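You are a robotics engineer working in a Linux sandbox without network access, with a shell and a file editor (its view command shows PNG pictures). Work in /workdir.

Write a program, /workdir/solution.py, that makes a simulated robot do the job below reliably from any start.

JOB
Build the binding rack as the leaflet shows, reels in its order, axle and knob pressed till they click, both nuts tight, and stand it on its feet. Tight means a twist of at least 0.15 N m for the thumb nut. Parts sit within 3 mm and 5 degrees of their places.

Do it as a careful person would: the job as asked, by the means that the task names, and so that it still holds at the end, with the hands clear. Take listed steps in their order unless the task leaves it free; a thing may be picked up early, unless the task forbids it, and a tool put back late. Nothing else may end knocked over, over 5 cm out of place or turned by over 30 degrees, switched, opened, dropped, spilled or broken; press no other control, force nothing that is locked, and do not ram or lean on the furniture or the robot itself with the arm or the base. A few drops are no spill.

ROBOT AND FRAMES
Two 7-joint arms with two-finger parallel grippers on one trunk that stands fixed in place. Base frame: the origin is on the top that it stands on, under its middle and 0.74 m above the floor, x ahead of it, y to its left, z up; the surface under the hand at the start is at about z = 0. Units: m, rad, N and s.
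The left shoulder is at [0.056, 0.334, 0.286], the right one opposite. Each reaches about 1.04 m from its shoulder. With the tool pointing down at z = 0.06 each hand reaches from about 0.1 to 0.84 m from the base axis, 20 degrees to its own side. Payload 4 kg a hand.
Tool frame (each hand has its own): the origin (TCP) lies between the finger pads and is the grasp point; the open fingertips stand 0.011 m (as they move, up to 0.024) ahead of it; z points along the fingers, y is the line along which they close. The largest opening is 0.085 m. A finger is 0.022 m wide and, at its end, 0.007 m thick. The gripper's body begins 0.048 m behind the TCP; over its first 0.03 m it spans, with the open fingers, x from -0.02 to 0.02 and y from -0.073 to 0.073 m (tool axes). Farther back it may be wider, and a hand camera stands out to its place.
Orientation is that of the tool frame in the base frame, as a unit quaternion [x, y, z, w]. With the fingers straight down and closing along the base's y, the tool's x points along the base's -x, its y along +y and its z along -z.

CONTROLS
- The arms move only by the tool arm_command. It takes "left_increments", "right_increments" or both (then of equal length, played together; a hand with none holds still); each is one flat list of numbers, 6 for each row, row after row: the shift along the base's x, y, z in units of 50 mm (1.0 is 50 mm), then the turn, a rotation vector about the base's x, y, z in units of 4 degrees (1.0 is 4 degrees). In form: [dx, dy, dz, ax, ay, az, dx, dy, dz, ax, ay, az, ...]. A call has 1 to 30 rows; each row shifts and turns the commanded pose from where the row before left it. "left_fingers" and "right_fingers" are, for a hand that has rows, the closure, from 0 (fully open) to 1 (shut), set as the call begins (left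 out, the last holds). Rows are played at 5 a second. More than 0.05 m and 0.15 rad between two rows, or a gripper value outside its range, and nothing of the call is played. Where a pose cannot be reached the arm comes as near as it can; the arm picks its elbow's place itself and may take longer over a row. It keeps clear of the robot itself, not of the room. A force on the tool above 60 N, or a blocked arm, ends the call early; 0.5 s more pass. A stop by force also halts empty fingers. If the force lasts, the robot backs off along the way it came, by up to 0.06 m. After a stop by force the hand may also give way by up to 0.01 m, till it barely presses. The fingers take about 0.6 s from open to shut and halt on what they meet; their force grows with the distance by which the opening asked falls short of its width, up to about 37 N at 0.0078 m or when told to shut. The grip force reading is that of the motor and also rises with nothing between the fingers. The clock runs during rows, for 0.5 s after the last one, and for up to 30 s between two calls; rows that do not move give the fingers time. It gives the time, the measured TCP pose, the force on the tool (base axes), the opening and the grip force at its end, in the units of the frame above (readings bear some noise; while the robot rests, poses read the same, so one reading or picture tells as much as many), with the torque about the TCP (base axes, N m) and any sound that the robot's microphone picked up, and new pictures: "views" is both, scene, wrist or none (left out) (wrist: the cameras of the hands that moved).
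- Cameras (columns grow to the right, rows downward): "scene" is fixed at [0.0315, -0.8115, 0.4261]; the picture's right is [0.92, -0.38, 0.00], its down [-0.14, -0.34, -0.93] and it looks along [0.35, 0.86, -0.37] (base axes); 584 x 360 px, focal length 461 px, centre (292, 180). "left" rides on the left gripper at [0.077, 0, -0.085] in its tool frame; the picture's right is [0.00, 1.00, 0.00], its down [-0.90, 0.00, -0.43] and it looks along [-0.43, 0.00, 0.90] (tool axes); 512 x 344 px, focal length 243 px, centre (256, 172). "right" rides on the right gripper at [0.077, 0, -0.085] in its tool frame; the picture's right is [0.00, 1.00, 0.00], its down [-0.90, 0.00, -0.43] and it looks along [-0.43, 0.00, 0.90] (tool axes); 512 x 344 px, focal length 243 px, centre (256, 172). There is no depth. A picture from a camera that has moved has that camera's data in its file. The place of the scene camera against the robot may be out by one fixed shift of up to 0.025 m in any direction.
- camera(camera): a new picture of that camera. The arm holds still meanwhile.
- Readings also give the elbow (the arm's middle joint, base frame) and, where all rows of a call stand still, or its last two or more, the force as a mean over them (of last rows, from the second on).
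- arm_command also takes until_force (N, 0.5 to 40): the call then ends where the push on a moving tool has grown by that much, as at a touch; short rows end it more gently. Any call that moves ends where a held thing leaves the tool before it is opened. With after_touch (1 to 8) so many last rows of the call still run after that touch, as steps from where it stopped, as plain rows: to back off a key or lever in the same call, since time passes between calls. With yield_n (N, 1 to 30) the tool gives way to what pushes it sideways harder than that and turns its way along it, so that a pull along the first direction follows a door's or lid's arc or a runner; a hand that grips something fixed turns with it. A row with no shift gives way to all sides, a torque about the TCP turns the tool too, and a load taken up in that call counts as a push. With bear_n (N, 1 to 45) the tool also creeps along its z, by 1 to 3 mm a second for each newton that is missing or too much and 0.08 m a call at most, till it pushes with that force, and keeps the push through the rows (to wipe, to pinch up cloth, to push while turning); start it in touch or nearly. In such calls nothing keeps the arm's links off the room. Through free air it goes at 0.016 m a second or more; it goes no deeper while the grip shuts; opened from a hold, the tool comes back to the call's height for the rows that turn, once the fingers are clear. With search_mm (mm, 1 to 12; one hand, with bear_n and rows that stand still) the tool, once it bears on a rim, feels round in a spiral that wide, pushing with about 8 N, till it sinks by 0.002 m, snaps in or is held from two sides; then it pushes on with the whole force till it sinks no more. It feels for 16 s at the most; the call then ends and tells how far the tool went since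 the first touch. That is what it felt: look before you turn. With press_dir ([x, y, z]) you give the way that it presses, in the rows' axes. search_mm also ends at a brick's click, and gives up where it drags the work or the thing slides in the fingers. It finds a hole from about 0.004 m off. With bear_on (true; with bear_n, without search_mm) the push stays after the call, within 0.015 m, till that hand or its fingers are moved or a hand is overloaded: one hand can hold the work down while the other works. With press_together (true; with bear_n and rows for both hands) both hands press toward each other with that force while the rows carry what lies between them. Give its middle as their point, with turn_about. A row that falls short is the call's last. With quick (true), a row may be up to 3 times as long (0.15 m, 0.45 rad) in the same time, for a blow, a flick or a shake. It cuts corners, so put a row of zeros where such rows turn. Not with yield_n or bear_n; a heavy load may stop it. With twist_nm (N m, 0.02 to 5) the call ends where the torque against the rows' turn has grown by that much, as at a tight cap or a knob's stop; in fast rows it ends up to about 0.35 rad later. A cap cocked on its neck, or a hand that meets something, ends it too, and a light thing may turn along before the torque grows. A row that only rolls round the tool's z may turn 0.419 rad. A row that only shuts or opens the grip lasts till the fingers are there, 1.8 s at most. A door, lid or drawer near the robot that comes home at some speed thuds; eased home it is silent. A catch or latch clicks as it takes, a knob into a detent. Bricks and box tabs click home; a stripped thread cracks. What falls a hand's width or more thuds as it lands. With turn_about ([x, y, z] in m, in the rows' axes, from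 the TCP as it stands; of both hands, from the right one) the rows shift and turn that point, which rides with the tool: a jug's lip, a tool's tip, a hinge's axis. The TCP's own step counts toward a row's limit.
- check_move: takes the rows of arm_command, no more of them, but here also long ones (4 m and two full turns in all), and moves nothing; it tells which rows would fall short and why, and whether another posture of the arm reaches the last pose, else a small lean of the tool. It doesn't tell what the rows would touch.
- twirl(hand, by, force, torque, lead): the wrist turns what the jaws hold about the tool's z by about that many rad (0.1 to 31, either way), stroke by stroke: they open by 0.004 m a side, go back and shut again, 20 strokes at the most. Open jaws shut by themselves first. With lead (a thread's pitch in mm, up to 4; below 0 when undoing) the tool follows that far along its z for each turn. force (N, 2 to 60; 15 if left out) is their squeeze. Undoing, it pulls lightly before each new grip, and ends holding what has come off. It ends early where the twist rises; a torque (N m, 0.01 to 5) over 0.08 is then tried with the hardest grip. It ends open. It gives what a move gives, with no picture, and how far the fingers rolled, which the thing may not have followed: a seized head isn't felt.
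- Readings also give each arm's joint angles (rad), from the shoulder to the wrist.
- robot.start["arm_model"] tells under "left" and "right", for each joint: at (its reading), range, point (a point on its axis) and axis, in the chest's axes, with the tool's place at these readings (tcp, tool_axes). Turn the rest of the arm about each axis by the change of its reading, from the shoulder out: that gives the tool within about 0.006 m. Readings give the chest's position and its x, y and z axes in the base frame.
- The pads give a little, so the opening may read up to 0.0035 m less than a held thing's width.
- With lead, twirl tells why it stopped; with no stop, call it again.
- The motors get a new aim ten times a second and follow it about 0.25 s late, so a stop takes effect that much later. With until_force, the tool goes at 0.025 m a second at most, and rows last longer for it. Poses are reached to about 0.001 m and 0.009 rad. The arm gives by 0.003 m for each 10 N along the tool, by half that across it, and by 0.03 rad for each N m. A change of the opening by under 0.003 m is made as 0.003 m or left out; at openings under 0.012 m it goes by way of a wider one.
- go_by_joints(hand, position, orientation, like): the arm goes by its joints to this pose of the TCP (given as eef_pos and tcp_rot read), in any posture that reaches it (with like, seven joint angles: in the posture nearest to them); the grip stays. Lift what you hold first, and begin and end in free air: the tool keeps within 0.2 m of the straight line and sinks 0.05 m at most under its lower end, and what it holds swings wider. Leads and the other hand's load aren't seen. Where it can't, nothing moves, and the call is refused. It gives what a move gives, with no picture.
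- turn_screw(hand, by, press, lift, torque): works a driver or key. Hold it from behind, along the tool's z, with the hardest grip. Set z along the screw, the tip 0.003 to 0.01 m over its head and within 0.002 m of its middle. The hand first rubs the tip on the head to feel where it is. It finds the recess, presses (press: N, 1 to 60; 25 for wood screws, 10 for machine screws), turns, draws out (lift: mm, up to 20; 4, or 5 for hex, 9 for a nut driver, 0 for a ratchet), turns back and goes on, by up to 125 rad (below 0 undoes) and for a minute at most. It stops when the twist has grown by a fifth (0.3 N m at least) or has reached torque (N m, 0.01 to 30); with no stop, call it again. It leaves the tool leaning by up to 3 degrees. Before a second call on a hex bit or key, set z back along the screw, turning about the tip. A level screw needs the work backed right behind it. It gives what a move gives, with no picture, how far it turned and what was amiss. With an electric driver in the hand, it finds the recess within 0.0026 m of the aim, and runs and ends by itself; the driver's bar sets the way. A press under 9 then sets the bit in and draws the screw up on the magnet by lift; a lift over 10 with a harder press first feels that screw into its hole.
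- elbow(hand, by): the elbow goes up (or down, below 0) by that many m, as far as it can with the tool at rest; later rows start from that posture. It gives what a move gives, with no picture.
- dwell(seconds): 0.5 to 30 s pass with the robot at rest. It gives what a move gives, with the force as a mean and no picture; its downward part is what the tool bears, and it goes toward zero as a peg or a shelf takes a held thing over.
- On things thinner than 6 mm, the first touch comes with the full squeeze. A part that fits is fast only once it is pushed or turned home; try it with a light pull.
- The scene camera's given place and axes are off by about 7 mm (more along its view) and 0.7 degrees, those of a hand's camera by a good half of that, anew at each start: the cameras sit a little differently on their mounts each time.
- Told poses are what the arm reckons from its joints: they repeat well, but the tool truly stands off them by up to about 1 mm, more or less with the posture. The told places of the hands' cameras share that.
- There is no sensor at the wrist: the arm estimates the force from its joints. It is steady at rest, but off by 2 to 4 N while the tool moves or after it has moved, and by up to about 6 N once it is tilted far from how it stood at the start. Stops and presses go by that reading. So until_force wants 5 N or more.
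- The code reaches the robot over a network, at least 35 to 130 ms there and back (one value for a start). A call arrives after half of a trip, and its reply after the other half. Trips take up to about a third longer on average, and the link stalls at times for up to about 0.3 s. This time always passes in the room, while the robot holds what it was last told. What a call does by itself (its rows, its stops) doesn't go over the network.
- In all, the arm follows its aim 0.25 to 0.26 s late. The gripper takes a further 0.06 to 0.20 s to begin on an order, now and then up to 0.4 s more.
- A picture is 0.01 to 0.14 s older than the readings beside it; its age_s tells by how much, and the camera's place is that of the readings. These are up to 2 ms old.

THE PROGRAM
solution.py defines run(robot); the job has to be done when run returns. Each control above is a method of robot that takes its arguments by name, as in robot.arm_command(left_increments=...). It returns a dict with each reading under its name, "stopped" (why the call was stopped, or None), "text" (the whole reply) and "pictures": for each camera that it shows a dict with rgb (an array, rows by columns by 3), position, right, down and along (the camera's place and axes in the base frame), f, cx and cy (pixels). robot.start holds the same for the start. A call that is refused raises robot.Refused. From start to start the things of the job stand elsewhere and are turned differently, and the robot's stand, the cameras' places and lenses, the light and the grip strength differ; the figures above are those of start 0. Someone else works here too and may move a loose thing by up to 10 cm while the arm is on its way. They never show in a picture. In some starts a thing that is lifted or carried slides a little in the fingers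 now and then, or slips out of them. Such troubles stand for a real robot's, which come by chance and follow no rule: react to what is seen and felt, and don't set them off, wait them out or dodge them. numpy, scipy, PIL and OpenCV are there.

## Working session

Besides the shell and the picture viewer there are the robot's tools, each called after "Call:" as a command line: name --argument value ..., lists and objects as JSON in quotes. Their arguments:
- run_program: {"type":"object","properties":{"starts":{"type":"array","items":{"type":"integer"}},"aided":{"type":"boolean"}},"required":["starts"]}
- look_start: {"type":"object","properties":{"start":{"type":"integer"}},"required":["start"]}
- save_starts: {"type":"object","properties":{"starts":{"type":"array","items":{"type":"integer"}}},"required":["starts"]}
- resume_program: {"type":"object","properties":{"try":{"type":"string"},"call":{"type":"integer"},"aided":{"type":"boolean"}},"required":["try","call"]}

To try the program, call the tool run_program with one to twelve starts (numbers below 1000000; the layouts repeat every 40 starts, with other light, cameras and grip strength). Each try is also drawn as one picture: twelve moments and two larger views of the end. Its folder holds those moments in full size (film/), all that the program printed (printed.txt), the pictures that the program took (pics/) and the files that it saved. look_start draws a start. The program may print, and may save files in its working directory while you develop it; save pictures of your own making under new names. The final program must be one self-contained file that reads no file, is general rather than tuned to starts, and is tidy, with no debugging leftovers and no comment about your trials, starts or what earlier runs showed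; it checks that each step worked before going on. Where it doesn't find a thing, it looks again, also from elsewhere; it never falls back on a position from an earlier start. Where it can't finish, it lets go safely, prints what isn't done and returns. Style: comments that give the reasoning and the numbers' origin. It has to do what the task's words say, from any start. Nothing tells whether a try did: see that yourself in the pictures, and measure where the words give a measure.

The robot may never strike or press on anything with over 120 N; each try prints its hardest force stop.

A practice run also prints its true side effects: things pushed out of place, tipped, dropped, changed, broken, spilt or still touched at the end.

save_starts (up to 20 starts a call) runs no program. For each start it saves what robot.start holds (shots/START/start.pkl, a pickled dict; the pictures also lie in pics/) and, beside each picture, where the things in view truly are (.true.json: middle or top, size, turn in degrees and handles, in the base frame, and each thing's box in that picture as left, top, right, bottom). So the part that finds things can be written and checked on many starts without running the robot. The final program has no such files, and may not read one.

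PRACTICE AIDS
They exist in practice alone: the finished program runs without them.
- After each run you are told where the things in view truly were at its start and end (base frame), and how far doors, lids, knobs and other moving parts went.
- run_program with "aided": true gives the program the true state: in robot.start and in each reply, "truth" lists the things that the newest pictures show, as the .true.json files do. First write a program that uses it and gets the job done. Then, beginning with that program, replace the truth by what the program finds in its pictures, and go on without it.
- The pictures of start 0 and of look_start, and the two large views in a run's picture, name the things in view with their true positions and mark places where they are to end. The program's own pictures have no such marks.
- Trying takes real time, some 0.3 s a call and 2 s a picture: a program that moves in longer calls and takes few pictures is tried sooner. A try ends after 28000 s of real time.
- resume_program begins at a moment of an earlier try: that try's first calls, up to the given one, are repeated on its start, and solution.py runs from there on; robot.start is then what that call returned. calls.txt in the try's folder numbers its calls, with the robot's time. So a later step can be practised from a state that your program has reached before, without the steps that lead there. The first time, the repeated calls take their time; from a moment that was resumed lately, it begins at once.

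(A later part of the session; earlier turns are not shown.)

```bash
cd /workdir && cat src/a_head.py src/b_arm.py src/c_things.py
```

```text
"""Build the binding rack that the leaflet shows, and stand it on its feet.

The rack is built lying on its fixed cheek, with the axle and both rods upright, so that
every part goes on from above. The hands' cameras find the parts; each part is measured
again before it is taken and, in the fingers, before it is put on. Spacers, reels and
sleeves are carried all the way down to their seats by a hand that leans clear of the
shaft. The controller does not know the room, so postures and paths are planned here.

Units are m, rad and N, in the robot's base frame, unless a name or comment says degrees.
"""
import contextlib
import functools
import itertools

import cv2
import numpy as np
from scipy.optimize import least_squares
from scipy.spatial.transform import Rotation

# ------------------------------------------------------------------ the kit, as measured
# A cheek is a T: a foot bar with a round-ended stem. Its own frame has the origin under
# the axle hole, x along the bar, y up the stem and z through the board.
BOARD = 0.014
BAR_HALF, BAR_TOP, FOOT = 0.072, -0.056, -0.092
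STEM_HALF, STEM_TOP = 0.022, 0.026
RODS = np.array([[-0.052, -0.074, 0.0], [0.052, -0.074, 0.0]])
ROD_R, AXLE_R = 0.003, 0.005
TIP_Z = 0.215                    # where the rods and the seated axle end
AXLE_LENGTH, AXLE_STUB, COLLAR_R, COLLAR_H = 0.213, 0.012, 0.009, 0.003
# Outer radius, height and bore radius of the turned parts.
TURNED = {'reel': (0.028, 0.030, 0.006), 'spacer': (0.0115, 0.010, 0.006),
          'sleeve': (0.009, 0.087, 0.0038), 'nut': (0.013, 0.013, 0.003),
          'knob': (0.013, 0.020, 0.0), 'axle': (AXLE_R, AXLE_LENGTH, 0.0),
          'rod': (ROD_R, TIP_Z, 0.0)}
# Radius by which their lower and upper rims are rounded.
ROUNDINGS = {'reel': (0.001, 0.001), 'spacer': (0.0005, 0.0005), 'nut': (0.0008, 0.0008), 'knob': (0.0003, 0.0045)}
# The holder is a board with a socket for the axle and four pegs for the sleeves, along x.
HOLDER_HALF, HOLDER_H, PEG_TOP = (0.1275, 0.030), 0.016, 0.040
SOCKET_X, PEG_XS = -0.100, (-0.047, 0.003, 0.053, 0.103)
# The leaflet is an A3 sheet on a stand; the bench stands in a corner of the room.
LEAFLET_W, LEAFLET_H, LEAFLET_SLOPE = 0.420, 0.297, np.radians(60)
BENCH_DEPTH, BENCH_WIDTH = 0.79, 1.17
# Where its view from above shows the four reels, from the fixed cheek to the knob.
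LEAFLET_REELS = [(0.088 + 0.0193 * k, 0.044, 0) for k in range(4)]
# Hue (degrees) of each reel against the grey bench.
REEL_HUES = {'red': 0, 'yellow': 43, 'teal': 175, 'purple': 270}

HANDS = ('left', 'right')
X, Y, Z = np.eye(3)


class Trouble(Exception):
    """A step did not work out; the message says what was seen or felt."""


# ------------------------------------------------------------------------------ geometry
def unit(v):
    v = np.asarray(v, float)
    return v / np.maximum(np.linalg.norm(v, axis=-1, keepdims=True), 1e-12)


def turn(axis, angle):
    """Rotation matrices about one axis, for one angle or an array of them."""
    angle = np.asarray(angle, float)[..., None, None]
    x, y, z = axis
    k = np.array([[0, -z, y], [z, 0, -x], [-y, x, 0]], float)
    return np.eye(3) + np.sin(angle) * k + (1 - np.cos(angle)) * (k @ k)


def from_rotvec(v):
    return Rotation.from_rotvec(v).as_matrix()


def to_rotvec(R):
    return Rotation.from_matrix(R).as_rotvec()


def swing(a, b):
    """The smallest rotation that takes direction a to direction b."""
    axis = np.cross(unit(a), unit(b))
    return from_rotvec(unit(axis) * np.arctan2(np.linalg.norm(axis), unit(a) @ unit(b)))


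def wrap(angle):
    return (angle + np.pi) % (2 * np.pi) - np.pi


def heading(v):
    return float(np.arctan2(v[1], v[0]))


def level(angle):
    """The level unit vector with this heading."""
    return np.array([np.cos(angle), np.sin(angle), 0.0])


def flat(v):
    return np.array([v[0], v[1], 0.0])


class Pose:
    """A place p and axes R (as columns). a @ b is pose b, given in a, seen from outside a."""

    def __init__(self, p=(0, 0, 0), R=None):
        self.p = np.array(p, float)
        self.R = np.eye(3) if R is None else np.array(R, float)

    def __matmul__(self, other):
        return Pose(self.at(other.p), self.R @ other.R)

    def inverse(self):
        return Pose(-self.R.T @ self.p, self.R.T)

    def at(self, local):
        return np.asarray(local, float) @ self.R.T + self.p

    def local(self, point):
        return (np.asarray(point, float) - self.p) @ self.R

    def moved(self, shift):
        return Pose(self.p + shift, self.R)

    def raised(self, dz):
        return self.moved(dz * Z)

    def toward(self, other, share):
        return Pose(self.p + share * (other.p - self.p),
                    from_rotvec(share * to_rotvec(other.R @ self.R.T)) @ self.R)

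    def distance(self, other):
        """Shift and turn between two poses."""
        return np.linalg.norm(other.p - self.p), np.linalg.norm(to_rotvec(other.R @ self.R.T))

    @property
    def yaw(self):
        return heading(self.R[:, 0])


def lying(point, yaw=0.0):
    return Pose(point, turn(Z, yaw))


def tool_axes(side, lean=0.0):
    """Fingers down, camera on the given heading, the hand leaning over to the camera's side."""
    return turn(Z, side) @ turn(Y, lean) @ np.diag([1.0, -1.0, -1.0])


def line(a, b, spacing):
    a, b = np.asarray(a, float), np.asarray(b, float)
    return np.linspace(a, b, max(2, int(np.ceil(np.linalg.norm(b - a) / spacing)) + 1))


def balls(points, radius):
    """Obstacles are sets of spheres: rows of x, y, z and radius."""
    points = np.asarray(points, float).reshape(-1, 3)
    return np.column_stack([points, np.broadcast_to(radius, len(points))])


def slab_balls(x0, x1, y0, y1, height):
    """Spheres that fill a board lying on z = 0; they bulge out of it by about 2 mm."""
    r = height / 2
    xs = line([x0 + r], [x1 - r], 1.6 * r)[:, 0]
    ys = line([y0 + r], [y1 - r], 1.6 * r)[:, 0]
    return balls([(x, y, r) for x in xs for y in ys], r + 0.002)


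# ------------------------------------------------------------------- the robot's own body
FULL_OPENING = 0.085
FINGER_HALF = 0.011
CAMERA_AT = np.array([0.077, 0.0, -0.085])
CAMERA_ALONG = unit([-0.43, 0.0, 0.90])


def finger_reach(opening):
    """How far the fingertips stand ahead of the TCP.

    Each finger swings on a 57 mm link; this gives the stated 11 mm open and 24 mm shut.
    """
    return -0.032 + np.sqrt(0.0568 ** 2 - (opening / 2 - 0.0054) ** 2)


def box(x0, x1, y0, y1, z0, z1, pose=None):
    """A box as its middle's pose and half sizes."""
    low, high = np.minimum([x0, y0, z0], [x1, y1, z1]), np.maximum([x0, y0, z0], [x1, y1, z1])
    return (pose or Pose()) @ Pose((low + high) / 2), (high - low) / 2


def box_corners(pose, half):
    return pose.at(np.array(list(itertools.product((-1, 1), repeat=3))) * half)


def hand_boxes(opening):
    """The hand in the tool frame, measured in the other hand's pictures; fingers first."""
    tip, gap = finger_reach(opening), opening / 2
    wide = 0.064 + 0.13 * opening
    fingers = [box(-FINGER_HALF, FINGER_HALF, s * gap, s * (gap + 0.014), tip - 0.038, tip)
               for s in (-1, 1)]
    knuckles = [box(-0.019, 0.019, s * (gap + 0.002), s * (gap + 0.033), tip - 0.062, tip - 0.038)
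                for s in (-1, 1)]
    return fingers + knuckles + [
        box(-0.020, 0.020, -wide, wide, -0.098, tip - 0.062),     # palm and linkage
        box(-0.038, 0.038, -0.038, 0.038, -0.170, -0.098),        # motor housing
        box(-0.053, -0.027, -0.018, 0.018, -0.116, -0.079),       # box opposite the camera
        box(0.035, 0.092, -0.022, 0.022, -0.122, -0.080),         # camera and its strut
        box(0.092, 0.100, -0.022, 0.022, -0.110, -0.090),
        box(0.030, 0.082, -0.047, 0.047, -0.165, -0.133)]         # wrist module


# The camera mast between the arms: its foot, the bracket on it and the pole leaning back.
MAST = np.vstack([
    balls([0.028 * level(a) + z * Z for a in np.arange(8) * np.pi / 4 for z in (0.02, 0.05)], 0.024),
    balls([(x, y, 0.088) for x in np.linspace(-0.075, 0.05, 8) for y in (-0.018, 0.018)], 0.019),
    balls(line([0, 0, 0.1], [-0.2, 0, 0.73], 0.025), 0.026),
    balls(line([-0.2, 0, 0.73], [-0.17, 0, 0.9], 0.05), 0.07)])


class Arm:
    """Kinematics of one arm. All methods take arrays of postures or poses."""

    # Spheres along the links, as (from joint, to joint, share of the way, radius).
    LINKS = np.array([(1, 3, s, 0.052) for s in np.linspace(0.3, 0.85, 6)] + [(1, 3, 1, 0.062)]
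                     + [(3, 5, s, 0.048) for s in np.linspace(0.15, 0.85, 6)] + [(3, 5, 1, 0.054)]
                     + [(5, 6, s, 0.043) for s in np.linspace(0.25, 0.85, 4)])
    # The controller swings the elbow by itself as a rolling joint passes about 2.5 rad.
    # Short of that, and of the other joints' ends, it moves the joints as little as it can.
    LOW = np.array([-2.75, -2.1, -2.5, 0.2, -2.5, -1.97, -2.5])
    HIGH = np.array([2.75, 2.1, 2.5, 2.47, 2.5, 1.97, 2.5])

    def __init__(self, start, hand):
        model = start['arm_model'][hand]
        chest = Pose(start['chest position'], np.array(start['chest axes']).T)
        self.points = chest.at(model['point'])
        self.axes = unit(np.array(model['axis']) @ chest.R.T)
        self.tool = Pose(chest.at(model['tcp']),
                         Rotation.from_matrix(chest.R @ np.array(model['tool_axes']).T).as_matrix())
        # Restate the model for the upright arm, where all readings are zero.
        self.points, self.axes, p, R = self.forward(-np.array(model['at']))
        self.tool = Pose(p, R)
        self.signs = np.sign([self.axes[i, 1 if i % 2 else 2] for i in range(7)])
        self.shoulder = np.append(self.points[0, :2], self.points[1, 2])
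        self.upper, self.fore, self.hand = np.diff(np.append(self.points[[1, 3, 5], 2], p[2]))
        self.column = np.vstack([balls(line(flat(self.shoulder), self.shoulder, 0.025), 0.051),
                                 balls(self.shoulder, 0.068)])

    def forward(self, q):
        """Joint places, joint axes and the tool's p and R."""
        q = np.asarray(q, float)
        R = np.broadcast_to(np.eye(3), q.shape[:-1] + (3, 3))
        shift = np.zeros(q.shape[:-1] + (3,))
        points, axes = [], []
        for i in range(7):
            points.append(R @ self.points[i] + shift)
            axes.append(R @ self.axes[i])
            R = R @ turn(self.axes[i], q[..., i])
            shift = points[-1] - R @ self.points[i]
        return np.stack(points, -2), np.stack(axes, -2), R @ self.tool.p + shift, R @ self.tool.R

    def follow(self, q, p, R, rounds=3):
        """The postures nearest to q with the tool at p, R, and whether they get there."""
        for step in range(rounds + 1):
            points, axes, p_now, R_now = self.forward(q)
            error = np.hstack([p - p_now, to_rotvec(R @ R_now.transpose(0, 2, 1))])
            if step == rounds:
                return q, np.abs(error).max(1) < 0.001
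            J = np.concatenate([np.cross(axes, p_now[:, None] - points), axes], axis=2)
            change = J @ np.linalg.solve(J.transpose(0, 2, 1) @ J + 1e-5 * np.eye(6), error[..., None])
            q = q + np.clip(change[..., 0], -0.4, 0.4)

    def inverse(self, p, R, swivel, wrist):
        """Postures with the elbow swung by swivel from its top, for a wrist bend of sign wrist.

        The closed form for a ball shoulder and wrist is off by the links' 12 mm side
        steps, which follow() then takes out.
        """
        def roll_bend_roll(M, sign):
            return np.stack([np.arctan2(sign * M[:, 1, 2], sign * M[:, 0, 2]),
                             sign * np.arccos(np.clip(M[:, 2, 2], -1, 1)),
                             np.arctan2(sign * M[:, 2, 1], -sign * M[:, 2, 0])], 1)

        reach = p - R[:, :, 2] * self.hand - self.shoulder
        along = unit(reach)
        span = np.clip(np.linalg.norm(reach, axis=1), 0.15, self.upper + self.fore - 1e-4)
        bend = np.arccos((span ** 2 - self.upper ** 2 - self.fore ** 2) / (2 * self.upper * self.fore))
        ahead = (self.upper ** 2 - self.fore ** 2 + span ** 2) / (2 * span)
        up = unit(Z - along * along[:, 2:])
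        out = np.cos(swivel)[:, None] * up + np.sin(swivel)[:, None] * np.cross(up, along)
        link = unit(along * ahead[:, None] + out * np.sqrt(self.upper ** 2 - ahead ** 2)[:, None])
        hinge = unit(np.cross(link, along)) * self.signs[3]
        upper = np.stack([np.cross(hinge, link), hinge, link], 2)
        a, b = roll_bend_roll(upper, 1), roll_bend_roll(upper, -1)
        shoulder = np.where(((a ** 2).sum(1) <= (b ** 2).sum(1))[:, None], a, b)
        fore = upper @ turn(Y, bend * self.signs[3])
        rest = roll_bend_roll(fore.transpose(0, 2, 1) @ R @ self.tool.R.T, wrist)
        q = np.column_stack([shoulder, bend * self.signs[3], rest]) * self.signs
        return self.follow(q, p, R, rounds=4)

    def within(self, q):
        return ((q > self.LOW) & (q < self.HIGH)).all(-1)

    @staticmethod
    def strain(q):
        """A cost for nearness to the joints' ends, a straight elbow and a straight wrist."""
        q = np.abs(q)
        return ((np.maximum(q[..., [0, 2, 4, 6]] - 1.9, 0) ** 2).sum(-1) * 2
                + np.maximum(q[..., 3] - 2.3, 0) * 3 + np.maximum(0.6 - q[..., 3], 0) * 3
                + np.maximum(q[..., 5] - 1.8, 0) * 3 + np.maximum(0.45 - q[..., 5], 0) * 4)

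    def link_balls(self, joints):
        """Middles of the LINKS spheres, from the joint places."""
        a, b = (joints[..., self.LINKS[:, k].astype(int), :] for k in (0, 1))
        return a + (b - a) * self.LINKS[:, 2:3]

    def body(self, q, opening):
        """The whole arm as an obstacle for the other one."""
        joints, _, p, R = self.forward(q)
        wide = 0.03 + opening / 4
        hand = [((0, 0, -0.12), 0.055), ((0.07, 0, -0.10), 0.04), ((0.05, 0.025, -0.15), 0.04),
                ((0.05, -0.025, -0.15), 0.04), ((0, wide, -0.06), 0.04), ((0, -wide, -0.06), 0.04),
                ((0, opening / 2, 0), 0.03), ((0, -opening / 2, 0), 0.03)]
        return np.vstack([self.column, balls(self.link_balls(joints), self.LINKS[:, 3]),
                          balls(Pose(p, R).at([c for c, _ in hand]), [r for _, r in hand])])


class Room:
    """What one arm has to keep clear of, and with what in its hand.

    Clearances are what is left beyond a margin: 3 mm for the hand, whose place is known
    to about 1 mm, 15 mm for the links, and 12 mm more toward the robot itself, where the
    controller would step in. A load has none, since it may lie close by its neighbours.
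    """
    FAR = 0.06

    def __init__(self, arm, things, robot_parts, corner, floor, opening, load, mates):
        """load is a list of boxes in the tool frame. It and the fingers may come as near as
        they like to the bench and to the spheres in mates."""
        self.arm, self.corner, self.floor = arm, corner, floor
        margin = np.array([0, 0, 0, 0.012])
< truncated lines 338-390 >
...st of (cost, poses), all with equally many poses. Gives a list of
        (cost, option's index, postures at the first and the last pose), the best first.
        """
        p, R = sample_lines([poses for _, poses in options])
        steps, clear = p.shape[1], self.line_clearance(p, R)
        tries = np.array(list(itertools.product(
            np.flatnonzero(clear > 0), np.radians([0, -12, 12, -25, 25, -45, 45]), (1, -1))))
        if not len(tries):
            return []
        index, swivel = tries[:, 0].astype(int), tries[:, 1]
        q, good = self.arm.inverse(p[index, 0], R[index, 0], swivel, tries[:, 2])
        first, strain, links = q.copy(), np.zeros(len(q)), np.full(len(q), self.FAR)
        alive = np.flatnonzero(good & self.arm.within(q))
        for step in range(steps):
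            if not len(alive):
                return []
            new, good = self.arm.follow(q[alive], p[index[alive], step], R[index[alive], step], 2)
            good &= self.arm.within(new) & (np.abs(new - q[alive]).max(1) < 0.45)
            q[alive] = new
            strain[alive] = np.maximum(strain[alive], self.arm.strain(new))
            if step % 2 == 0 or step == steps - 1:
                links[alive] = np.minimum(links[alive], self.link_clearance(self.arm.forward(new)[0]))
            alive = alive[good & (links[alive] > 0)]
        cost = (np.array([c for c, _ in options])[index] + strain + 0.4 * np.abs(swivel)
                + 80 * np.maximum(0.015 - clear[index], 0) + 30 * np.maximum(0.035 - links, 0)
                + 0.15 * np.abs(first - q_now).max(1) + 0.03 * np.abs(first - q_now).sum(1))
        return [(cost[k], index[k], first[k], q[k]) for k in alive[np.argsort(cost[alive])]]

    def path(self, q0, q1):
        """Postures that lead from q0 to q1 in straight joint moves, or None.

        The way keeps 15 mm beyond the margins, less only as near an end as is needed there.
        """
        ends = np.array([q0, q1])
        end_clear, end_p = self.clearance(ends), self.arm.forward(ends)[2]

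        def free(a, b):
            q = np.linspace(a, b, 3 + int(np.abs(b - a).max() / 0.04))
            _, _, p, R = self.arm.forward(q)
            if (R[:, 2, 2] > -0.25).any():
                return False
            ramp = end_clear - 0.002 + 0.1 * np.linalg.norm(p[:, None] - end_p, axis=2)
            need = np.minimum(ramp.min(1), 0.015)
            return all((self.clearance(q[part]) >= need[part]).all()
                       for part in (slice(2, None, 5), slice(None)) if len(q[part]))

        if free(q0, q1):
            return [q1]
        # Detours run through postures above the two ends and above places between them.
        rng = np.random.default_rng(0)
        share = np.r_[np.repeat([0.0, 1.0], 24), rng.uniform(0.1, 0.9, 72)][:, None]
        q = q0 + share * (q1 - q0)
        _, _, p, R = self.arm.forward(q)
        shift = rng.normal(0, 0.06, p.shape) * rng.uniform(0, 1.5, (len(p), 1))
        shift[:, 2] = rng.uniform(0.04, np.maximum(0.5 - p[:, 2], 0.1))
        upright = np.cross(R[:, :, 2], -Z) * rng.uniform(0, 1, (len(p), 1)) ** 2
        for part in np.linspace(0.2, 1, 5):
            q, good = self.arm.follow(q, p + part * shift, from_rotvec(part * upright) @ R)
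        q = q[good & (np.abs(q) < self.arm.HIGH + 0.05).all(1)]
        q = q[self.clearance(q) > min(0.015, end_clear.max())] if len(q) else q
        nodes = np.vstack([ends, q])
        length = np.linalg.norm(nodes[:, None] - nodes, axis=2) + 0.4
        length[0, 1] = length[1, 0] = np.inf
        checked = set()
        for _ in range(400):
            route = shortest_route(length)
            if route is None:
                break
            for a, b in zip(route, route[1:]):
                if (a, b) not in checked and not free(nodes[a], nodes[b]):
                    length[a, b] = length[b, a] = np.inf
                    break
                checked.add((a, b))
            else:
                return list(nodes[route[1:]])
        return None


def shortest_route(length):
    """The shortest chain of nodes from 0 to 1 in a matrix of lengths, or None."""
    best, before = length[0].copy(), np.zeros(len(length), int)
    for _ in range(4):
        through = best[:, None] + length
        better = through.min(0) < best
        before[better], best[better] = through.argmin(0)[better], through.min(0)[better]
    if not np.isfinite(best[1]):
        return None
    route = [1]
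    while route[0] != 0:
        route.insert(0, before[route[0]])
    return route


def sample_lines(chains):
    """p and R at most 15 mm and 0.12 rad apart along each chain of poses."""
    p = np.array([[pose.p for pose in chain] for chain in chains])
    R = np.array([[pose.R for pose in chain] for chain in chains])
    all_p, all_R = [p[:, 0]], [R[:, 0]]
    for k in range(p.shape[1] - 1):
        shift, spin = p[:, k + 1] - p[:, k], to_rotvec(R[:, k + 1] @ R[:, k].transpose(0, 2, 1))
        steps = max(np.linalg.norm(shift, axis=1).max() / 0.015, np.linalg.norm(spin, axis=1).max() / 0.12)
        for share in np.linspace(0, 1, int(steps) + 2)[1:]:
            all_p.append(p[:, k] + share * shift)
            all_R.append(from_rotvec(share * spin) @ R[:, k])
    return np.stack(all_p, 1), np.stack(all_R, 1)


# ------------------------------------------------------------------ the things on the bench
def circle(radius, count, middle=(0, 0, 0)):
    """Points of a level circle, and their outward normals."""
    normals = np.array([level(a) for a in (np.arange(count) + 0.5) * 2 * np.pi / count])
    return middle + radius * normals, normals


def border(corners, spacing):
    """Points along a level, anticlockwise polygon, clear of its corners, and their normals."""
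    points, normals = [], []
    for a, b in zip(corners, np.roll(corners, -1, axis=0)):
        count = max(1, int(np.linalg.norm(b - a) / spacing))
        points += [a + (b - a) * share for share in (np.arange(count) + 1) / (count + 1)]
        normals += [np.cross(unit(b - a), Z)] * count
    return np.array(points), np.array(normals)


def cylinder_outline(eye, radius, bottom, top, roundings=(0, 0)):
    """The silhouette of an upright cylinder: points, tangents and directions out of it."""
    rim, normals = circle(radius, 12 + int(radius / 0.001))
    faces_eye = ((eye - rim) * normals).sum(1) > 0
    points, tangents, out = [], [], []
    for z, up, rounding in zip((bottom, top), (-1, 1), roundings):
        # It runs along a rim where just one of the two faces there shows.
        shows = faces_eye != (up * (eye[2] - z) > 0)
        tangents.append(np.cross(Z, normals[shows]))
        out.append(normals[shows] + up * Z)
        # On a rounded rim, it runs where the ray grazes the rounding.
        core = rim[shows] + z * Z - rounding * out[-1]
        grazed = unit(np.cross(tangents[-1], core - eye))
        points.append(core + rounding * grazed * np.sign((grazed * out[-1]).sum(1, keepdims=True)))
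    if np.hypot(*eye[:2]) > 1.5 * radius:
        zs = line([bottom], [top], 0.005)[1:-1]
        for sign in (-1, 1):
            normal = level(heading(eye) + sign * np.arccos(radius / np.hypot(*eye[:2])))
            points.append(radius * normal + zs * Z)
            tangents.append(np.tile(Z, (len(zs), 1)))
            out.append(np.tile(normal, (len(zs), 1)))
    return np.vstack(points), np.vstack(tangents), np.vstack(out)


CHEEK_SHAPE = np.array(
    [(-STEM_HALF, BAR_TOP, 0), (-BAR_HALF, BAR_TOP, 0), (-BAR_HALF, FOOT, 0), (BAR_HALF, FOOT, 0),
     (BAR_HALF, BAR_TOP, 0), (STEM_HALF, BAR_TOP, 0)]
    + [(STEM_HALF * np.cos(a), STEM_TOP * np.sin(a), 0) for a in np.linspace(0, np.pi, 13)])
HOLDER_SHAPE = np.array([(-1, -1, 0), (1, -1, 0), (1, 1, 0), (-1, 1, 0)]) * [*HOLDER_HALF, 0]
# The sheet's own frame (x to the right, y up the page) on its stand, which faces along -x.
SHEET = Pose((0, 0, 0.007), np.column_stack([-Y, turn(Y, -LEAFLET_SLOPE) @ X, turn(Y, -LEAFLET_SLOPE) @ Z]))
SHEET_SHAPE = np.array([(-0.5, 0, 0), (0.5, 0, 0), (0.5, 1, 0), (-0.5, 1, 0)]) * [LEAFLET_W, LEAFLET_H, 0]
BOARDS = {'frame': (CHEEK_SHAPE, BOARD), 'cheek': (CHEEK_SHAPE, BOARD), 'holder': (HOLDER_SHAPE, HOLDER_H)}
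HOLES = {'frame': [(0 * Z, 0.0042)], 'cheek': [(0 * Z, 0.006)] + [(rod, 0.0038) for rod in RODS], 'holder': []}
AXLE_PIECES = [(COLLAR_R, AXLE_STUB, AXLE_STUB + COLLAR_H), (AXLE_R, AXLE_STUB + COLLAR_H, AXLE_LENGTH)]
HOLDER_SEATS = [('axle', Pose((SOCKET_X, 0, HOLDER_H - AXLE_STUB)))] + [
    ('sleeve', Pose((x, 0, HOLDER_H))) for x in PEG_XS]
SMALL_PARTS = {'spacer': 5, 'nut': 2, 'knob': 1}


@functools.cache
def own_balls(kind):
    """Spheres that fill a thing, in its own frame."""
    if kind == 'leaflet':
        # The sheet rises from its foot along x; its stand fills the room behind it.
        sheet = [SHEET.at((x, y, -0.010)) for y in np.linspace(0.008, LEAFLET_H - 0.008, 14)
                 for x in np.linspace(-1, 1, 19) * (LEAFLET_W / 2 - 0.01)]
        stand = [(x, y, z) for y in (-0.195, 0.195) for z in np.arange(0.015, 0.24, 0.028)
                 for x in np.arange(0.04 + z / np.tan(LEAFLET_SLOPE), 0.21, 0.028)]
        return balls(sheet + stand, 0.018)
    if kind == 'holder':
        (x, y), pegs = HOLDER_HALF, [(x, 0, z) for x in PEG_XS for z in np.arange(0.02, PEG_TOP, 0.006)]
        return np.vstack([slab_balls(-x, x, -y, y, HOLDER_H), balls(pegs, 0.004)])
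    if kind in BOARDS:
        rods = [balls(line(rod + BOARD * Z, rod + (TIP_Z - 0.002) * Z, 0.006), ROD_R + 0.0005)
                for rod in RODS if kind == 'frame']
        return np.vstack([slab_balls(-BAR_HALF, BAR_HALF, FOOT, BAR_TOP, BOARD),
                          slab_balls(-STEM_HALF, STEM_HALF, BAR_TOP - 0.01, STEM_TOP, BOARD)] + rods)
    radius, height, _ = TURNED[kind]
    if height > 3 * radius:
        return balls(line(0.6 * radius * Z, (height - 0.6 * radius) * Z, radius), 1.08 * radius)
    r = min(height / 2, 0.008)
    return np.vstack([balls(circle(radius - r, int(4 * radius / r), z * Z)[0], r + 0.001)
                      for z in np.unique([r, height / 2, height - r])]
                     + [balls(height / 2 * Z, min(radius, height / 2))])


class Thing:
    """A part, the holder or the leaflet. Its origin is on its underside, with z up.

    A thing that sits on another one rides with it: its seat is then its pose on that carrier.
    """

    def __init__(self, kind, pose, colour=None):
        self.kind, self.colour = kind, colour
        self.name = f'{colour} {kind}' if colour else kind
        self.carrier, self.seat, self.riders = None, pose, []
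        self.lost = False            # it is not where the pose says
        self.turned = 0.0            # how far a nut has been screwed on
        self.gripped = None          # the fingers' opening when they took it

    @property
    def pose(self):
        return self.carrier.pose @ self.seat if self.carrier else self.seat

    @pose.setter
    def pose(self, pose):
        self.seat = self.carrier.pose.inverse() @ pose if self.carrier else pose

    def put_on(self, carrier, seat):
        """Make it a rider of a carrier, or (None) a loose thing again."""
        if self.carrier:
            self.carrier.riders.remove(self)
        if carrier:
            carrier.riders.append(self)
        self.carrier, self.seat = carrier, seat

    @property
    def height(self):
        return {**BOARDS, **TURNED, 'leaflet': (0, 0)}[self.kind][1]

    @property
    def middle(self):
        return self.pose.at((0, (FOOT + STEM_TOP) / 2 * (self.kind in ('frame', 'cheek')), self.height / 2))

    @property
    def fallen(self):
        return abs(self.pose.R[2, 2]) < 0.5

    def balls(self):
        own = own_balls(self.kind)
        return balls(self.pose.at(own[:, :3]), own[:, 3])

    def boxes(self, pose):
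        """Boxes round it and its riders, for it standing at this pose."""
        if self.kind in BOARDS:
            top = TIP_Z if self.kind == 'frame' else BOARD
            own = [box(-BAR_HALF, BAR_HALF, FOOT, BAR_TOP, 0, BOARD, pose),
                   box(-STEM_HALF, STEM_HALF, BAR_TOP, STEM_TOP, 0, BOARD, pose)]
            own += [box(x - ROD_R, x + ROD_R, y - ROD_R, y + ROD_R, 0, top, pose) for x, y, _ in RODS]
        else:
            # Two crossed boxes hug a round part better than one.
            r = TURNED[self.kind][0]
            own = [box(-r, r, -0.7 * r, 0.7 * r, 0, self.height, pose),
                   box(-0.7 * r, 0.7 * r, -r, r, 0, self.height, pose)]
        return own + [b for rider in self.riders for b in rider.boxes(pose @ rider.seat)]

    def outline(self, eye):
        """The edges that show from eye: points, tangents and directions out of the thing."""
        pose = self.pose
        eye = pose.local(eye)
        if self.kind == 'leaflet':
            points, out = border(SHEET_SHAPE, 0.01)
            points, tangents, out = SHEET.at(points), np.cross(Z, out) @ SHEET.R.T, out @ SHEET.R.T
        elif self.kind in BOARDS:
            # A board's sides lie in shade or in light, so only its top face has sure edges.
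            points, out = border(BOARDS[self.kind][0], 0.005)
            for middle, radius in HOLES[self.kind] * (not self.riders and not self.carrier):
                rim, normals = circle(radius, 10, middle)
                points, out = np.vstack([points, rim]), np.vstack([out, -normals])
            points = points + self.height * Z * (eye[2] > 0)
            tangents = np.cross(Z, out)
        else:
            pieces = AXLE_PIECES if self.kind == 'axle' else [
                (TURNED[self.kind][0], 0, self.height, ROUNDINGS.get(self.kind, (0, 0)))]
            points, tangents, out = map(np.vstack, zip(*(cylinder_outline(eye, *p) for p in pieces)))
            if self.kind == 'reel':
                # The tape is wound narrower than the flanges, so only their rims count.
                rims = tangents[:, 2] == 0
                points, tangents, out = points[rims], tangents[rims], out[rims]
            if self.kind == 'axle' and not self.fallen:
                # The shaft hides the far part of the collar. Its own sides, steel against
                # grey, are too vague to outvote the collar, so only their ends count.
                behind = (points @ flat(eye) < 0) & (np.abs(points @ level(heading(eye) + np.pi / 2)) < 0.007)
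                up = points[:, 2] - AXLE_STUB - COLLAR_H
                keep = np.where(up > 0, (up < 0.03) | (points[:, 2] > AXLE_LENGTH - 0.015), ~behind)
                points, tangents, out = points[keep], tangents[keep], out[keep]
        return pose.at(points), tangents @ pose.R.T, out @ pose.R.T


def spheres_of(things):
    return np.vstack([thing.balls() for thing in things] + [np.zeros((0, 4))])


@contextlib.contextmanager
def supposing(thing, pose):
    """Think of a thing as being somewhere else for a moment."""
    seat, thing.pose = thing.seat, pose
    try:
        yield
    finally:
        thing.seat = seat
```

```bash
cd /workdir && sed -n 160,235p src/b_arm.py; cat src/d_view.py src/e_motion.py
```

```text
    Clearances are what is left beyond a margin: 3 mm for the hand, whose place is known
    to about 1 mm, 15 mm for the links, and 12 mm more toward the robot itself, where the
    controller would step in. A load has none, since it may lie close by its neighbours.
    """
    FAR = 0.06

    def __init__(self, arm, things, robot_parts, corner, floor, opening, load, mates):
        """load is a list of boxes in the tool frame. It and the fingers may come as near as
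        they like to the bench and to the spheres in mates."""
        self.arm, self.corner, self.floor = arm, corner, floor
        margin = np.array([0, 0, 0, 0.012])
        self.cloud = np.vstack([mates, things, robot_parts + margin])
        for_hand = np.vstack([self.cloud, arm.column + margin]) + (0, 0, 0, 0.003)
        for_load = np.vstack([things, robot_parts, arm.column]) - (0, 0, 0, 0.002)
        self.boxes = [(pose, half, k < 2, for_hand[len(mates) * (k < 2):].astype(np.float32))
                      for k, (pose, half) in enumerate(hand_boxes(opening))]
        self.boxes += [(pose, half, True, for_load.astype(np.float32)) for pose, half in load]

    def hand_clearance(self, p, R):
        clear = np.full(len(p), self.FAR)
        for pose, half, may_touch, cloud in self.boxes:
            centres, radii = cloud[:, :3], cloud[:, 3]
            middle, axes = p + R @ pose.p, R @ pose.R
            spread = np.abs(axes) @ half
            above = middle[:, 2] - spread[:, 2] - self.floor
            above = np.where(above > -0.002, self.FAR, above) if may_touch and not self.floor \
                else above - 0.008
            clear = np.minimum(clear, np.minimum(
                above, (self.corner - middle[:, :2] - spread[:, :2]).min(1) - 0.015))
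            middle = middle.astype(np.float32)
            apart = (middle ** 2).sum(1)[:, None] + (centres ** 2).sum(1) - 2 * middle @ centres.T
            i, j = np.nonzero(apart < (np.linalg.norm(half) + radii + self.FAR / 2) ** 2)
            beyond = np.abs(np.einsum('nij,ni->nj', axes[i], centres[j] - middle[i])) - half
            gap = np.linalg.norm(np.maximum(beyond, 0), axis=1) + np.minimum(beyond.max(1), 0)
            np.minimum.at(clear, i, gap - radii[j])
        return clear

    def link_clearance(self, joints):
        middles = self.arm.link_balls(joints)
        radii = self.arm.LINKS[:, 3] + 0.015
        walls = np.minimum((self.corner - middles[..., :2]).min(-1), middles[..., 2] - self.floor)
        # The upper arm's root cannot shun a wall that stands close by the shoulder.
        root = np.where(np.arange(len(radii)) < 3, 0.015, 0)
        clear = (walls - radii + root).min(-1)
        cloud = self.cloud[self.cloud[:, 2] + self.cloud[:, 3] > middles[..., 2].min() - 0.12]
        centres = cloud[:, :3].astype(np.float32)
        for k, radius in enumerate(radii):
            middle = middles[:, k].astype(np.float32)
            apart = (middle ** 2).sum(1)[:, None] + (centres ** 2).sum(1) - 2 * middle @ centres.T
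            clear = np.minimum(clear, (np.sqrt(np.maximum(apart, 0)) - cloud[:, 3]).min(1) - radius)
        return np.minimum(clear, self.FAR)

    def line_clearance(self, p, R):
        """The hand's least clearance along each of the lines that sample_lines gives."""
        return self.hand_clearance(p.reshape(-1, 3), R.reshape(-1, 3, 3)).reshape(p.shape[:2]).min(1)

    def clearance(self, q):
        joints, _, p, R = self.arm.forward(q)
        return np.minimum(self.hand_clearance(p, R), self.link_clearance(joints))

    def postures(self, options, q_now):
        """Rank ways to run through a few tool poses in straight lines.

        options is a list of (cost, poses), all with equally many poses. Gives a list of
        (cost, option's index, postures at the first and the last pose), the best first.
        """
        p, R = sample_lines([poses for _, poses in options])
        steps, clear = p.shape[1], self.line_clearance(p, R)
        tries = np.array(list(itertools.product(
            np.flatnonzero(clear > 0), np.radians([0, -12, 12, -25, 25, -45, 45]), (1, -1))))
        if not len(tries):
            return []
        index, swivel = tries[:, 0].astype(int), tries[:, 1]
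        q, good = self.arm.inverse(p[index, 0], R[index, 0], swivel, tries[:, 2])
        first, strain, links = q.copy(), np.zeros(len(q)), np.full(len(q), self.FAR)
# ------------------------------------------------------------------------------- pictures
class View:
    """One picture, with the camera's true pose and what hides parts of it.

    mount is this camera's error on its mount (shift and turn in its own axes). It is shared
    between the camera's views, so calibrating it corrects them all.
    """

    def __init__(self, picture, mount, tool, opening, robot_parts):
        self.rgb = picture['rgb']
        self.smooth = cv2.GaussianBlur(self.rgb.astype(np.float32), (0, 0), 0.7)
        axes = np.array([picture['right'], picture['down'], picture['along']]).T
        self.told = Pose(picture['position'], Rotation.from_matrix(axes).as_matrix())
        self.f, self.centre = picture['f'], np.array([picture['cx'], picture['cy']]) - 0.5
        self.mount, self.tool, self.opening, self.robot_parts = mount, tool, opening, robot_parts

    @property
    def camera(self):
        return self.told @ Pose(self.mount[:3], from_rotvec(self.mount[3:]))

    def project(self, points):
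        local = self.camera.local(points)
        return self.centre + self.f * local[..., :2] / np.maximum(local[..., 2:], 1e-3)

    def at_height(self, pixels, z):
        """Where the rays through these pixels meet a level plane."""
        camera, pixels = self.camera, np.asarray(pixels, float)
        rays = np.concatenate([(pixels - self.centre) / self.f, np.ones_like(pixels[..., :1])], -1) @ camera.R.T
        return camera.p + rays * (z - camera.p[2]) / np.minimum(rays[..., 2:], -1e-3)

    def sample(self, points, image=None):
        """Colours at a two-dimensional array of points."""
        return read(self.smooth if image is None else image, self.project(points))

    def sees(self, points, blockers=None, border=3):
        """Which points are in the picture and not behind the fingers, the robot or blockers."""
        shape, points = np.shape(points)[:-1], np.reshape(points, (-1, 3))
        pixels, eye = self.project(points), self.camera.p
        seen = ((pixels > border) & (pixels < np.array(self.rgb.shape[1::-1]) - 1 - border)).all(1)
        inside = np.flatnonzero(seen)
        start = self.tool.local(eye)
        span = self.tool.local(points[inside]) - start
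        span[np.abs(span) < 1e-9] = 1e-9
        for pose, half in hand_boxes(self.opening)[:5]:
            a, b = (pose.p - half - 0.0015 - start) / span, (pose.p + half + 0.0015 - start) / span
            enter, leave = np.minimum(a, b).max(1), np.maximum(a, b).min(1)
            seen[inside[(enter < leave) & (enter < 1) & (leave > 0)]] = False
        spheres = self.robot_parts if blockers is None else np.vstack([self.robot_parts, blockers])
        rays, to_spheres = (points[inside] - eye).astype(np.float32), (spheres[:, :3] - eye).astype(np.float32)
        lengths = np.linalg.norm(rays, axis=1, keepdims=True)
        along = rays / lengths @ to_spheres.T
        limit = np.sqrt(np.maximum((to_spheres ** 2).sum(1) - spheres[:, 3] ** 2, 0)).astype(np.float32)
        seen[inside[((along > limit) & (along < lengths)).any(1)]] = False
        return seen.reshape(shape)


def read(image, pixels):
    pixels = np.clip(pixels, -1e4, 1e4).astype(np.float32)
    return cv2.remap(image, pixels[..., 0], pixels[..., 1], cv2.INTER_LINEAR, borderMode=cv2.BORDER_REPLICATE)


def plane_grid(xs, ys, z=0.0):
    """Points of a level grid: x along the rows' index, y along the columns'."""
    return np.stack([*np.meshgrid(xs, ys, indexing='ij'), np.full((len(xs), len(ys)), z)], -1)


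def hsv(colours):
    """Hue in degrees (red lies at 0, from -60 up), saturation and brightness."""
    colours = np.asarray(colours, np.float32)
    h, s, v = cv2.cvtColor(colours.reshape(-1, 1, 3), cv2.COLOR_RGB2HSV).reshape(-1, 3).T
    return (a.reshape(colours.shape[:-1]) for a in (np.where(h > 315, h - 360, h), s, v))


def find_corner(views):
    """x of the wall ahead and y of the wall on the left (None where not seen).

    Both run along the base's axes, and show as lines where grey bench meets brown panelling.
    """
    cell = 0.005
    xs, ys = np.arange(-0.1, 0.9, cell), np.arange(-0.7, 0.95, cell)
    grid, votes = plane_grid(xs, ys), [np.zeros(len(xs)), np.zeros(len(ys))]
    for view in views:
        hue, saturation, bright = hsv(view.sample(grid))
        seen = view.sees(grid)
        bench = seen & (saturation < 0.35) & (bright > 30)
        wall = seen & (saturation > 0.55) & (hue > 5) & (hue < 42)
        for axis in (0, 1):
            edge = np.all([np.roll(bench, k, axis) for k in (1, 3, 6)]
                          + [np.roll(wall, -k, axis) for k in (1, 3, 6, 15)], axis=0)
            votes[axis] += edge.sum(1 - axis)
    corner = []
    for values, count, least in zip((xs, ys), votes, (0.6, 0.36)):
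        count = np.convolve(count * (values > least) * (values < values[-16]), [1, 1, 1], 'same')
        corner.append(values[count.argmax()] if count.max() > 20 else None)
    return corner


# ------------------------------------------------------------------------ moving the hands
class Way:
    """A planned run of one hand through some poses, with its first and last posture."""

    def __init__(self, cost, hand, poses, q, q_end, tag):
        self.cost, self.hand, self.poses, self.q, self.q_end, self.tag = cost, hand, poses, q, q_end, tag


class Hands:
    """The robot's controls, with planning against what is known of the bench."""

    def __init__(self, robot):
        self.robot, self.reading = robot, robot.start
        self.arms = {hand: Arm(robot.start, hand) for hand in HANDS}
        self.mounts = {hand: np.zeros(6) for hand in HANDS}
        self.held = dict.fromkeys(HANDS)         # the thing in each hand
        self.hold = dict.fromkeys(HANDS)         # and its pose in the tool frame
        self.way_out = dict.fromkeys(HANDS)      # see withdraw()
        self.things = []
        self.heard = []
        # Until they are seen, the walls count as just clear of the arms, and all up to the
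        # top of the axle as solid.
        reach = np.vstack([self.body(hand) for hand in HANDS])
        self.corner = (reach[:, :2] + reach[:, 3:]).max(0).clip(min=(0.64, 0.39))
        self.floor = 0.23

    # ---- state
    def pose(self, hand):
        return Pose(self.reading[hand + '_eef_pos'],
                    Rotation.from_quat(self.reading[hand + '_tcp_rot']).as_matrix())

    def joints(self, hand):
        return np.array(self.reading[hand + '_joint angles'])

    def opening(self, hand):
        return self.reading[hand + '_gripper_width']

    def force(self, hand):
        return np.array(self.reading[hand + '_ft_force'])

    def body(self, hand):
        return self.arms[hand].body(self.joints(hand), self.opening(hand))

    def call(self, control, **arguments):
        self.reading = getattr(self.robot, control)(**arguments)
        self.heard += [text[6:].strip() for text in self.reading['text'].splitlines()
                       if text.startswith('heard:')]
        for hand, thing in self.held.items():
            if thing is not None:
                thing.pose = self.pose(hand) @ self.hold[hand]
        return self.reading['stopped']

    def view(self, hand, picture):
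        return View(picture, self.mounts[hand], self.pose(hand), self.opening(hand),
                    np.vstack([MAST, self.arms[hand].column, self.body(other(hand))]))

    def look(self, hand):
        """A picture from this hand, once it has come to rest."""
        self.rest(hand)
        return self.view(hand, self.robot.camera(camera=hand)['pictures'][hand])

    # ---- straight moves
    def rows(self, hand, rows, **options):
        """Play rows of (shift, rotation vector); gives the reason if the call was stopped."""
        rows = np.reshape(rows, (-1, 6)) / np.repeat([0.05, np.radians(4)], 3)
        for first in range(0, len(rows), 30):
            options[hand + '_increments'] = rows[first:first + 30].ravel().tolist()
            stopped = self.call('arm_command', **options)
            if stopped:
                return stopped
        return None

    def rest(self, hand, rows=1, **options):
        return self.rows(hand, np.zeros((rows, 6)), **options)

    def move(self, hand, goal, step=0.02, touch=None):
        """Go straight to a pose. With touch (N), stop at such a push and tell if there was one."""
        now = self.pose(hand)
        change = np.append(goal.p - now.p, to_rotvec(goal.R @ now.R.T))
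        shift, spin = now.distance(goal)
        count = int(max(shift / step, spin / 0.08)) + 1
        # Shorter first and last rows keep the lagging arm on the line and let it settle.
        shares = np.r_[0.5, np.ones(count - 1), 0.35, 0.15] / count
        stopped = self.rows(hand, np.outer(shares, change), **({'until_force': touch} if touch else {}))
        self.check_hold(hand)
        if stopped and not (touch and 'as much as was asked' in stopped):
            raise Trouble(f'the {hand} hand was {stopped}')
        if not stopped and not touch and self.pose(hand).distance(goal)[0] > 0.006:
            raise Trouble(f'the {hand} hand fell short of its goal')
        return bool(stopped)

    def settle(self, hand, goal, point=(0, 0, 0)):
        """Go to a pose, and bring one point of the tool frame as near to its place as can be.

        The controller ignores changes of under about 1 mm, so each correction rides on a
        small hop.
        """
        self.move(hand, goal)
        for _ in range(3):
            self.rest(hand)
            error = goal.at(point) - self.pose(hand).at(point)
            if np.linalg.norm(error) < 0.0007:
                break
            self.rows(hand, [[*(error + 0.0015 * Z), 0, 0, 0], [0, 0, -0.0015, 0, 0, 0]])

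    def roll(self, hand, angle, step=0.4, **options):
        """Roll about the tool's z, in rows of at most step; gives the reason if it was stopped."""
        count = int(abs(angle) / step) + 1
        return self.rows(hand, [[0, 0, 0, *self.pose(hand).R[:, 2] * angle / count]] * count + [[0] * 6], **options)

    def press(self, hand):
        """Push down harder and harder, then ease off; tells whether there was a click.

        The arm is springy, so that a step of 2 mm adds about 5 N. Push fits take 45 N at most.
        """
        self.heard.clear()
        top, free, steps = self.pose(hand).p[2], self.force(hand)[2], 0
        while not self.clicked() and self.force(hand)[2] - free < 50 and steps < 20:
            if self.rows(hand, [[0, 0, -0.002, 0, 0, 0], [0] * 6]):
                return self.clicked()
            steps += 1
        spring = self.pose(hand).p[2] - (top - 0.002 * steps)
        self.rows(hand, [[0, 0, spring / 4, 0, 0, 0]] * 4 + [[0] * 6])
        return self.clicked()

    def clicked(self):
        return any('snap' in sound or 'click' in sound for sound in self.heard)

    def set_opening(self, hand, opening):
        if abs(self.opening(hand) - opening) > 0.002 or opening == 0:
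            self.rest(hand, **{hand + '_fingers': float(np.clip(1 - opening / FULL_OPENING, 0, 1))})

    def check_hold(self, hand):
        thing = self.held[hand]
        if thing is not None and self.opening(hand) < min(thing.gripped - 0.003, 0.7 * thing.gripped):
            self.held[hand] = None
            thing.lost = True
            raise Trouble(f'the {thing.name} slipped out of the {hand} hand')

    def withdraw(self, hand):
        """Leave close quarters by the way in: straight up to a height, then to a pose.

        Whoever takes the hand close to something notes these in way_out, with the opening
        for empty fingers, so that it also gets out when a step breaks off.
        """
        if self.way_out[hand]:
            opening, height, pose = self.way_out[hand]
            if self.held[hand] is None:
                self.set_opening(hand, opening)
            if self.pose(hand).p[2] < height - 0.003:
                self.move(hand, self.pose(hand).raised(height - self.pose(hand).p[2]), step=0.012)
            self.move(hand, pose)
            self.way_out[hand] = None

    # ---- planning
    def room(self, hand, opening=None, load=None, mate=None, others=None, without=None):
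        """The obstacles for one arm.

        load is (thing, its pose in the tool frame), and mate the thing that it goes onto or
        comes off. others are spheres for the other arm, if that is not where it will be.
        without is a thing to leave out.
        """
        if load is None and self.held[hand] is not None:
            load = self.held[hand], self.hold[hand]
        gone = load[0] if load else without
        carried = [gone, *gone.riders] if gone else []
        mates = [t for t in ([mate, *mate.riders] if mate else []) if t not in carried]
        return Room(self.arms[hand], spheres_of(t for t in self.things if t not in carried + mates and not t.lost),
                    np.vstack([MAST, self.body(other(hand)) if others is None else others]),
                    self.corner, self.floor, self.opening(hand) if opening is None else opening,
                    load[0].boxes(load[1]) if load else [], spheres_of(mates))

    def ways(self, hand, options, **room):
        """Plan options of (cost, poses, tag); gives each option's best Way, the best first."""
        ways = {}
        if options:
            for cost, k, *ends in self.room(hand, **room).postures([o[:2] for o in options], self.joints(hand)):
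                _, poses, tag = options[k]
                across = max(0, poses[-1].p[1] * (-1 if hand == 'left' else 1))
                ways.setdefault(k, Way(cost + 4 * across, hand, poses, *ends, tag))
        return sorted(ways.values(), key=lambda way: way.cost)

    def travel(self, hand, q):
        """Go by the joints to a posture; False if no way is found.

        The controller has its own idea of what is too near to the robot. Where it refuses a
        move, a new way is sought with a wider berth.
        """
        arm = self.arms[hand]
        for berth in (0.02, 0.05, 0.08):
            path = self.room(hand, others=self.body(other(hand)) + [0, 0, 0, berth]).path(self.joints(hand), q)
            if path is None:
                return False
            try:
                for node in path:
                    for stage in self.stages(arm, self.joints(hand), node):
                        _, _, p, R = arm.forward(stage)
                        stopped = self.call('go_by_joints', hand=hand, position=p.tolist(), like=stage.tolist(),
                                            orientation=Rotation.from_matrix(R).as_quat().tolist())
                        self.check_hold(hand)
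                        if stopped:
                            raise Trouble(f'the {hand} arm was {stopped}')
                return True
            except self.robot.Refused:
                continue
        return False

    @classmethod
    def stages(cls, arm, q0, q1):
        """Split a joint move until it keeps well within what go_by_joints allows (0.2 m off
        the straight line, 0.05 m under its lower end), so that it has no cause for a detour."""
        p = arm.forward(np.linspace(q0, q1, 11))[2]
        off = np.linalg.norm(p - np.linspace(p[0], p[-1], 11), axis=1).max()
        if off < 0.1 and p[:, 2].min() > min(p[0, 2], p[-1, 2]) - 0.025:
            return [q1]
        return cls.stages(arm, q0, (q0 + q1) / 2) + cls.stages(arm, (q0 + q1) / 2, q1)

    def reach(self, ways):
        """Go to the first pose of the best of these ways that a path leads to, if any."""
        return next((way for way in ways[:6] if self.travel(way.hand, way.q)), None)

    def view_options(self, target, distance, sides, leans=(0.0,)):
        """Poses that put a point in the middle of the picture; the first side is preferred."""
        options = []
        for side, lean in itertools.product(sides, leans):
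            R = tool_axes(side, lean)
            pose = Pose(target - R @ (CAMERA_AT + distance * CAMERA_ALONG), R)
            options.append((abs(wrap(side - sides[0])) + 2 * abs(lean - leans[0]), [pose], None))
        return options


def other(hand):
    return HANDS[1 - HANDS.index(hand)]
```

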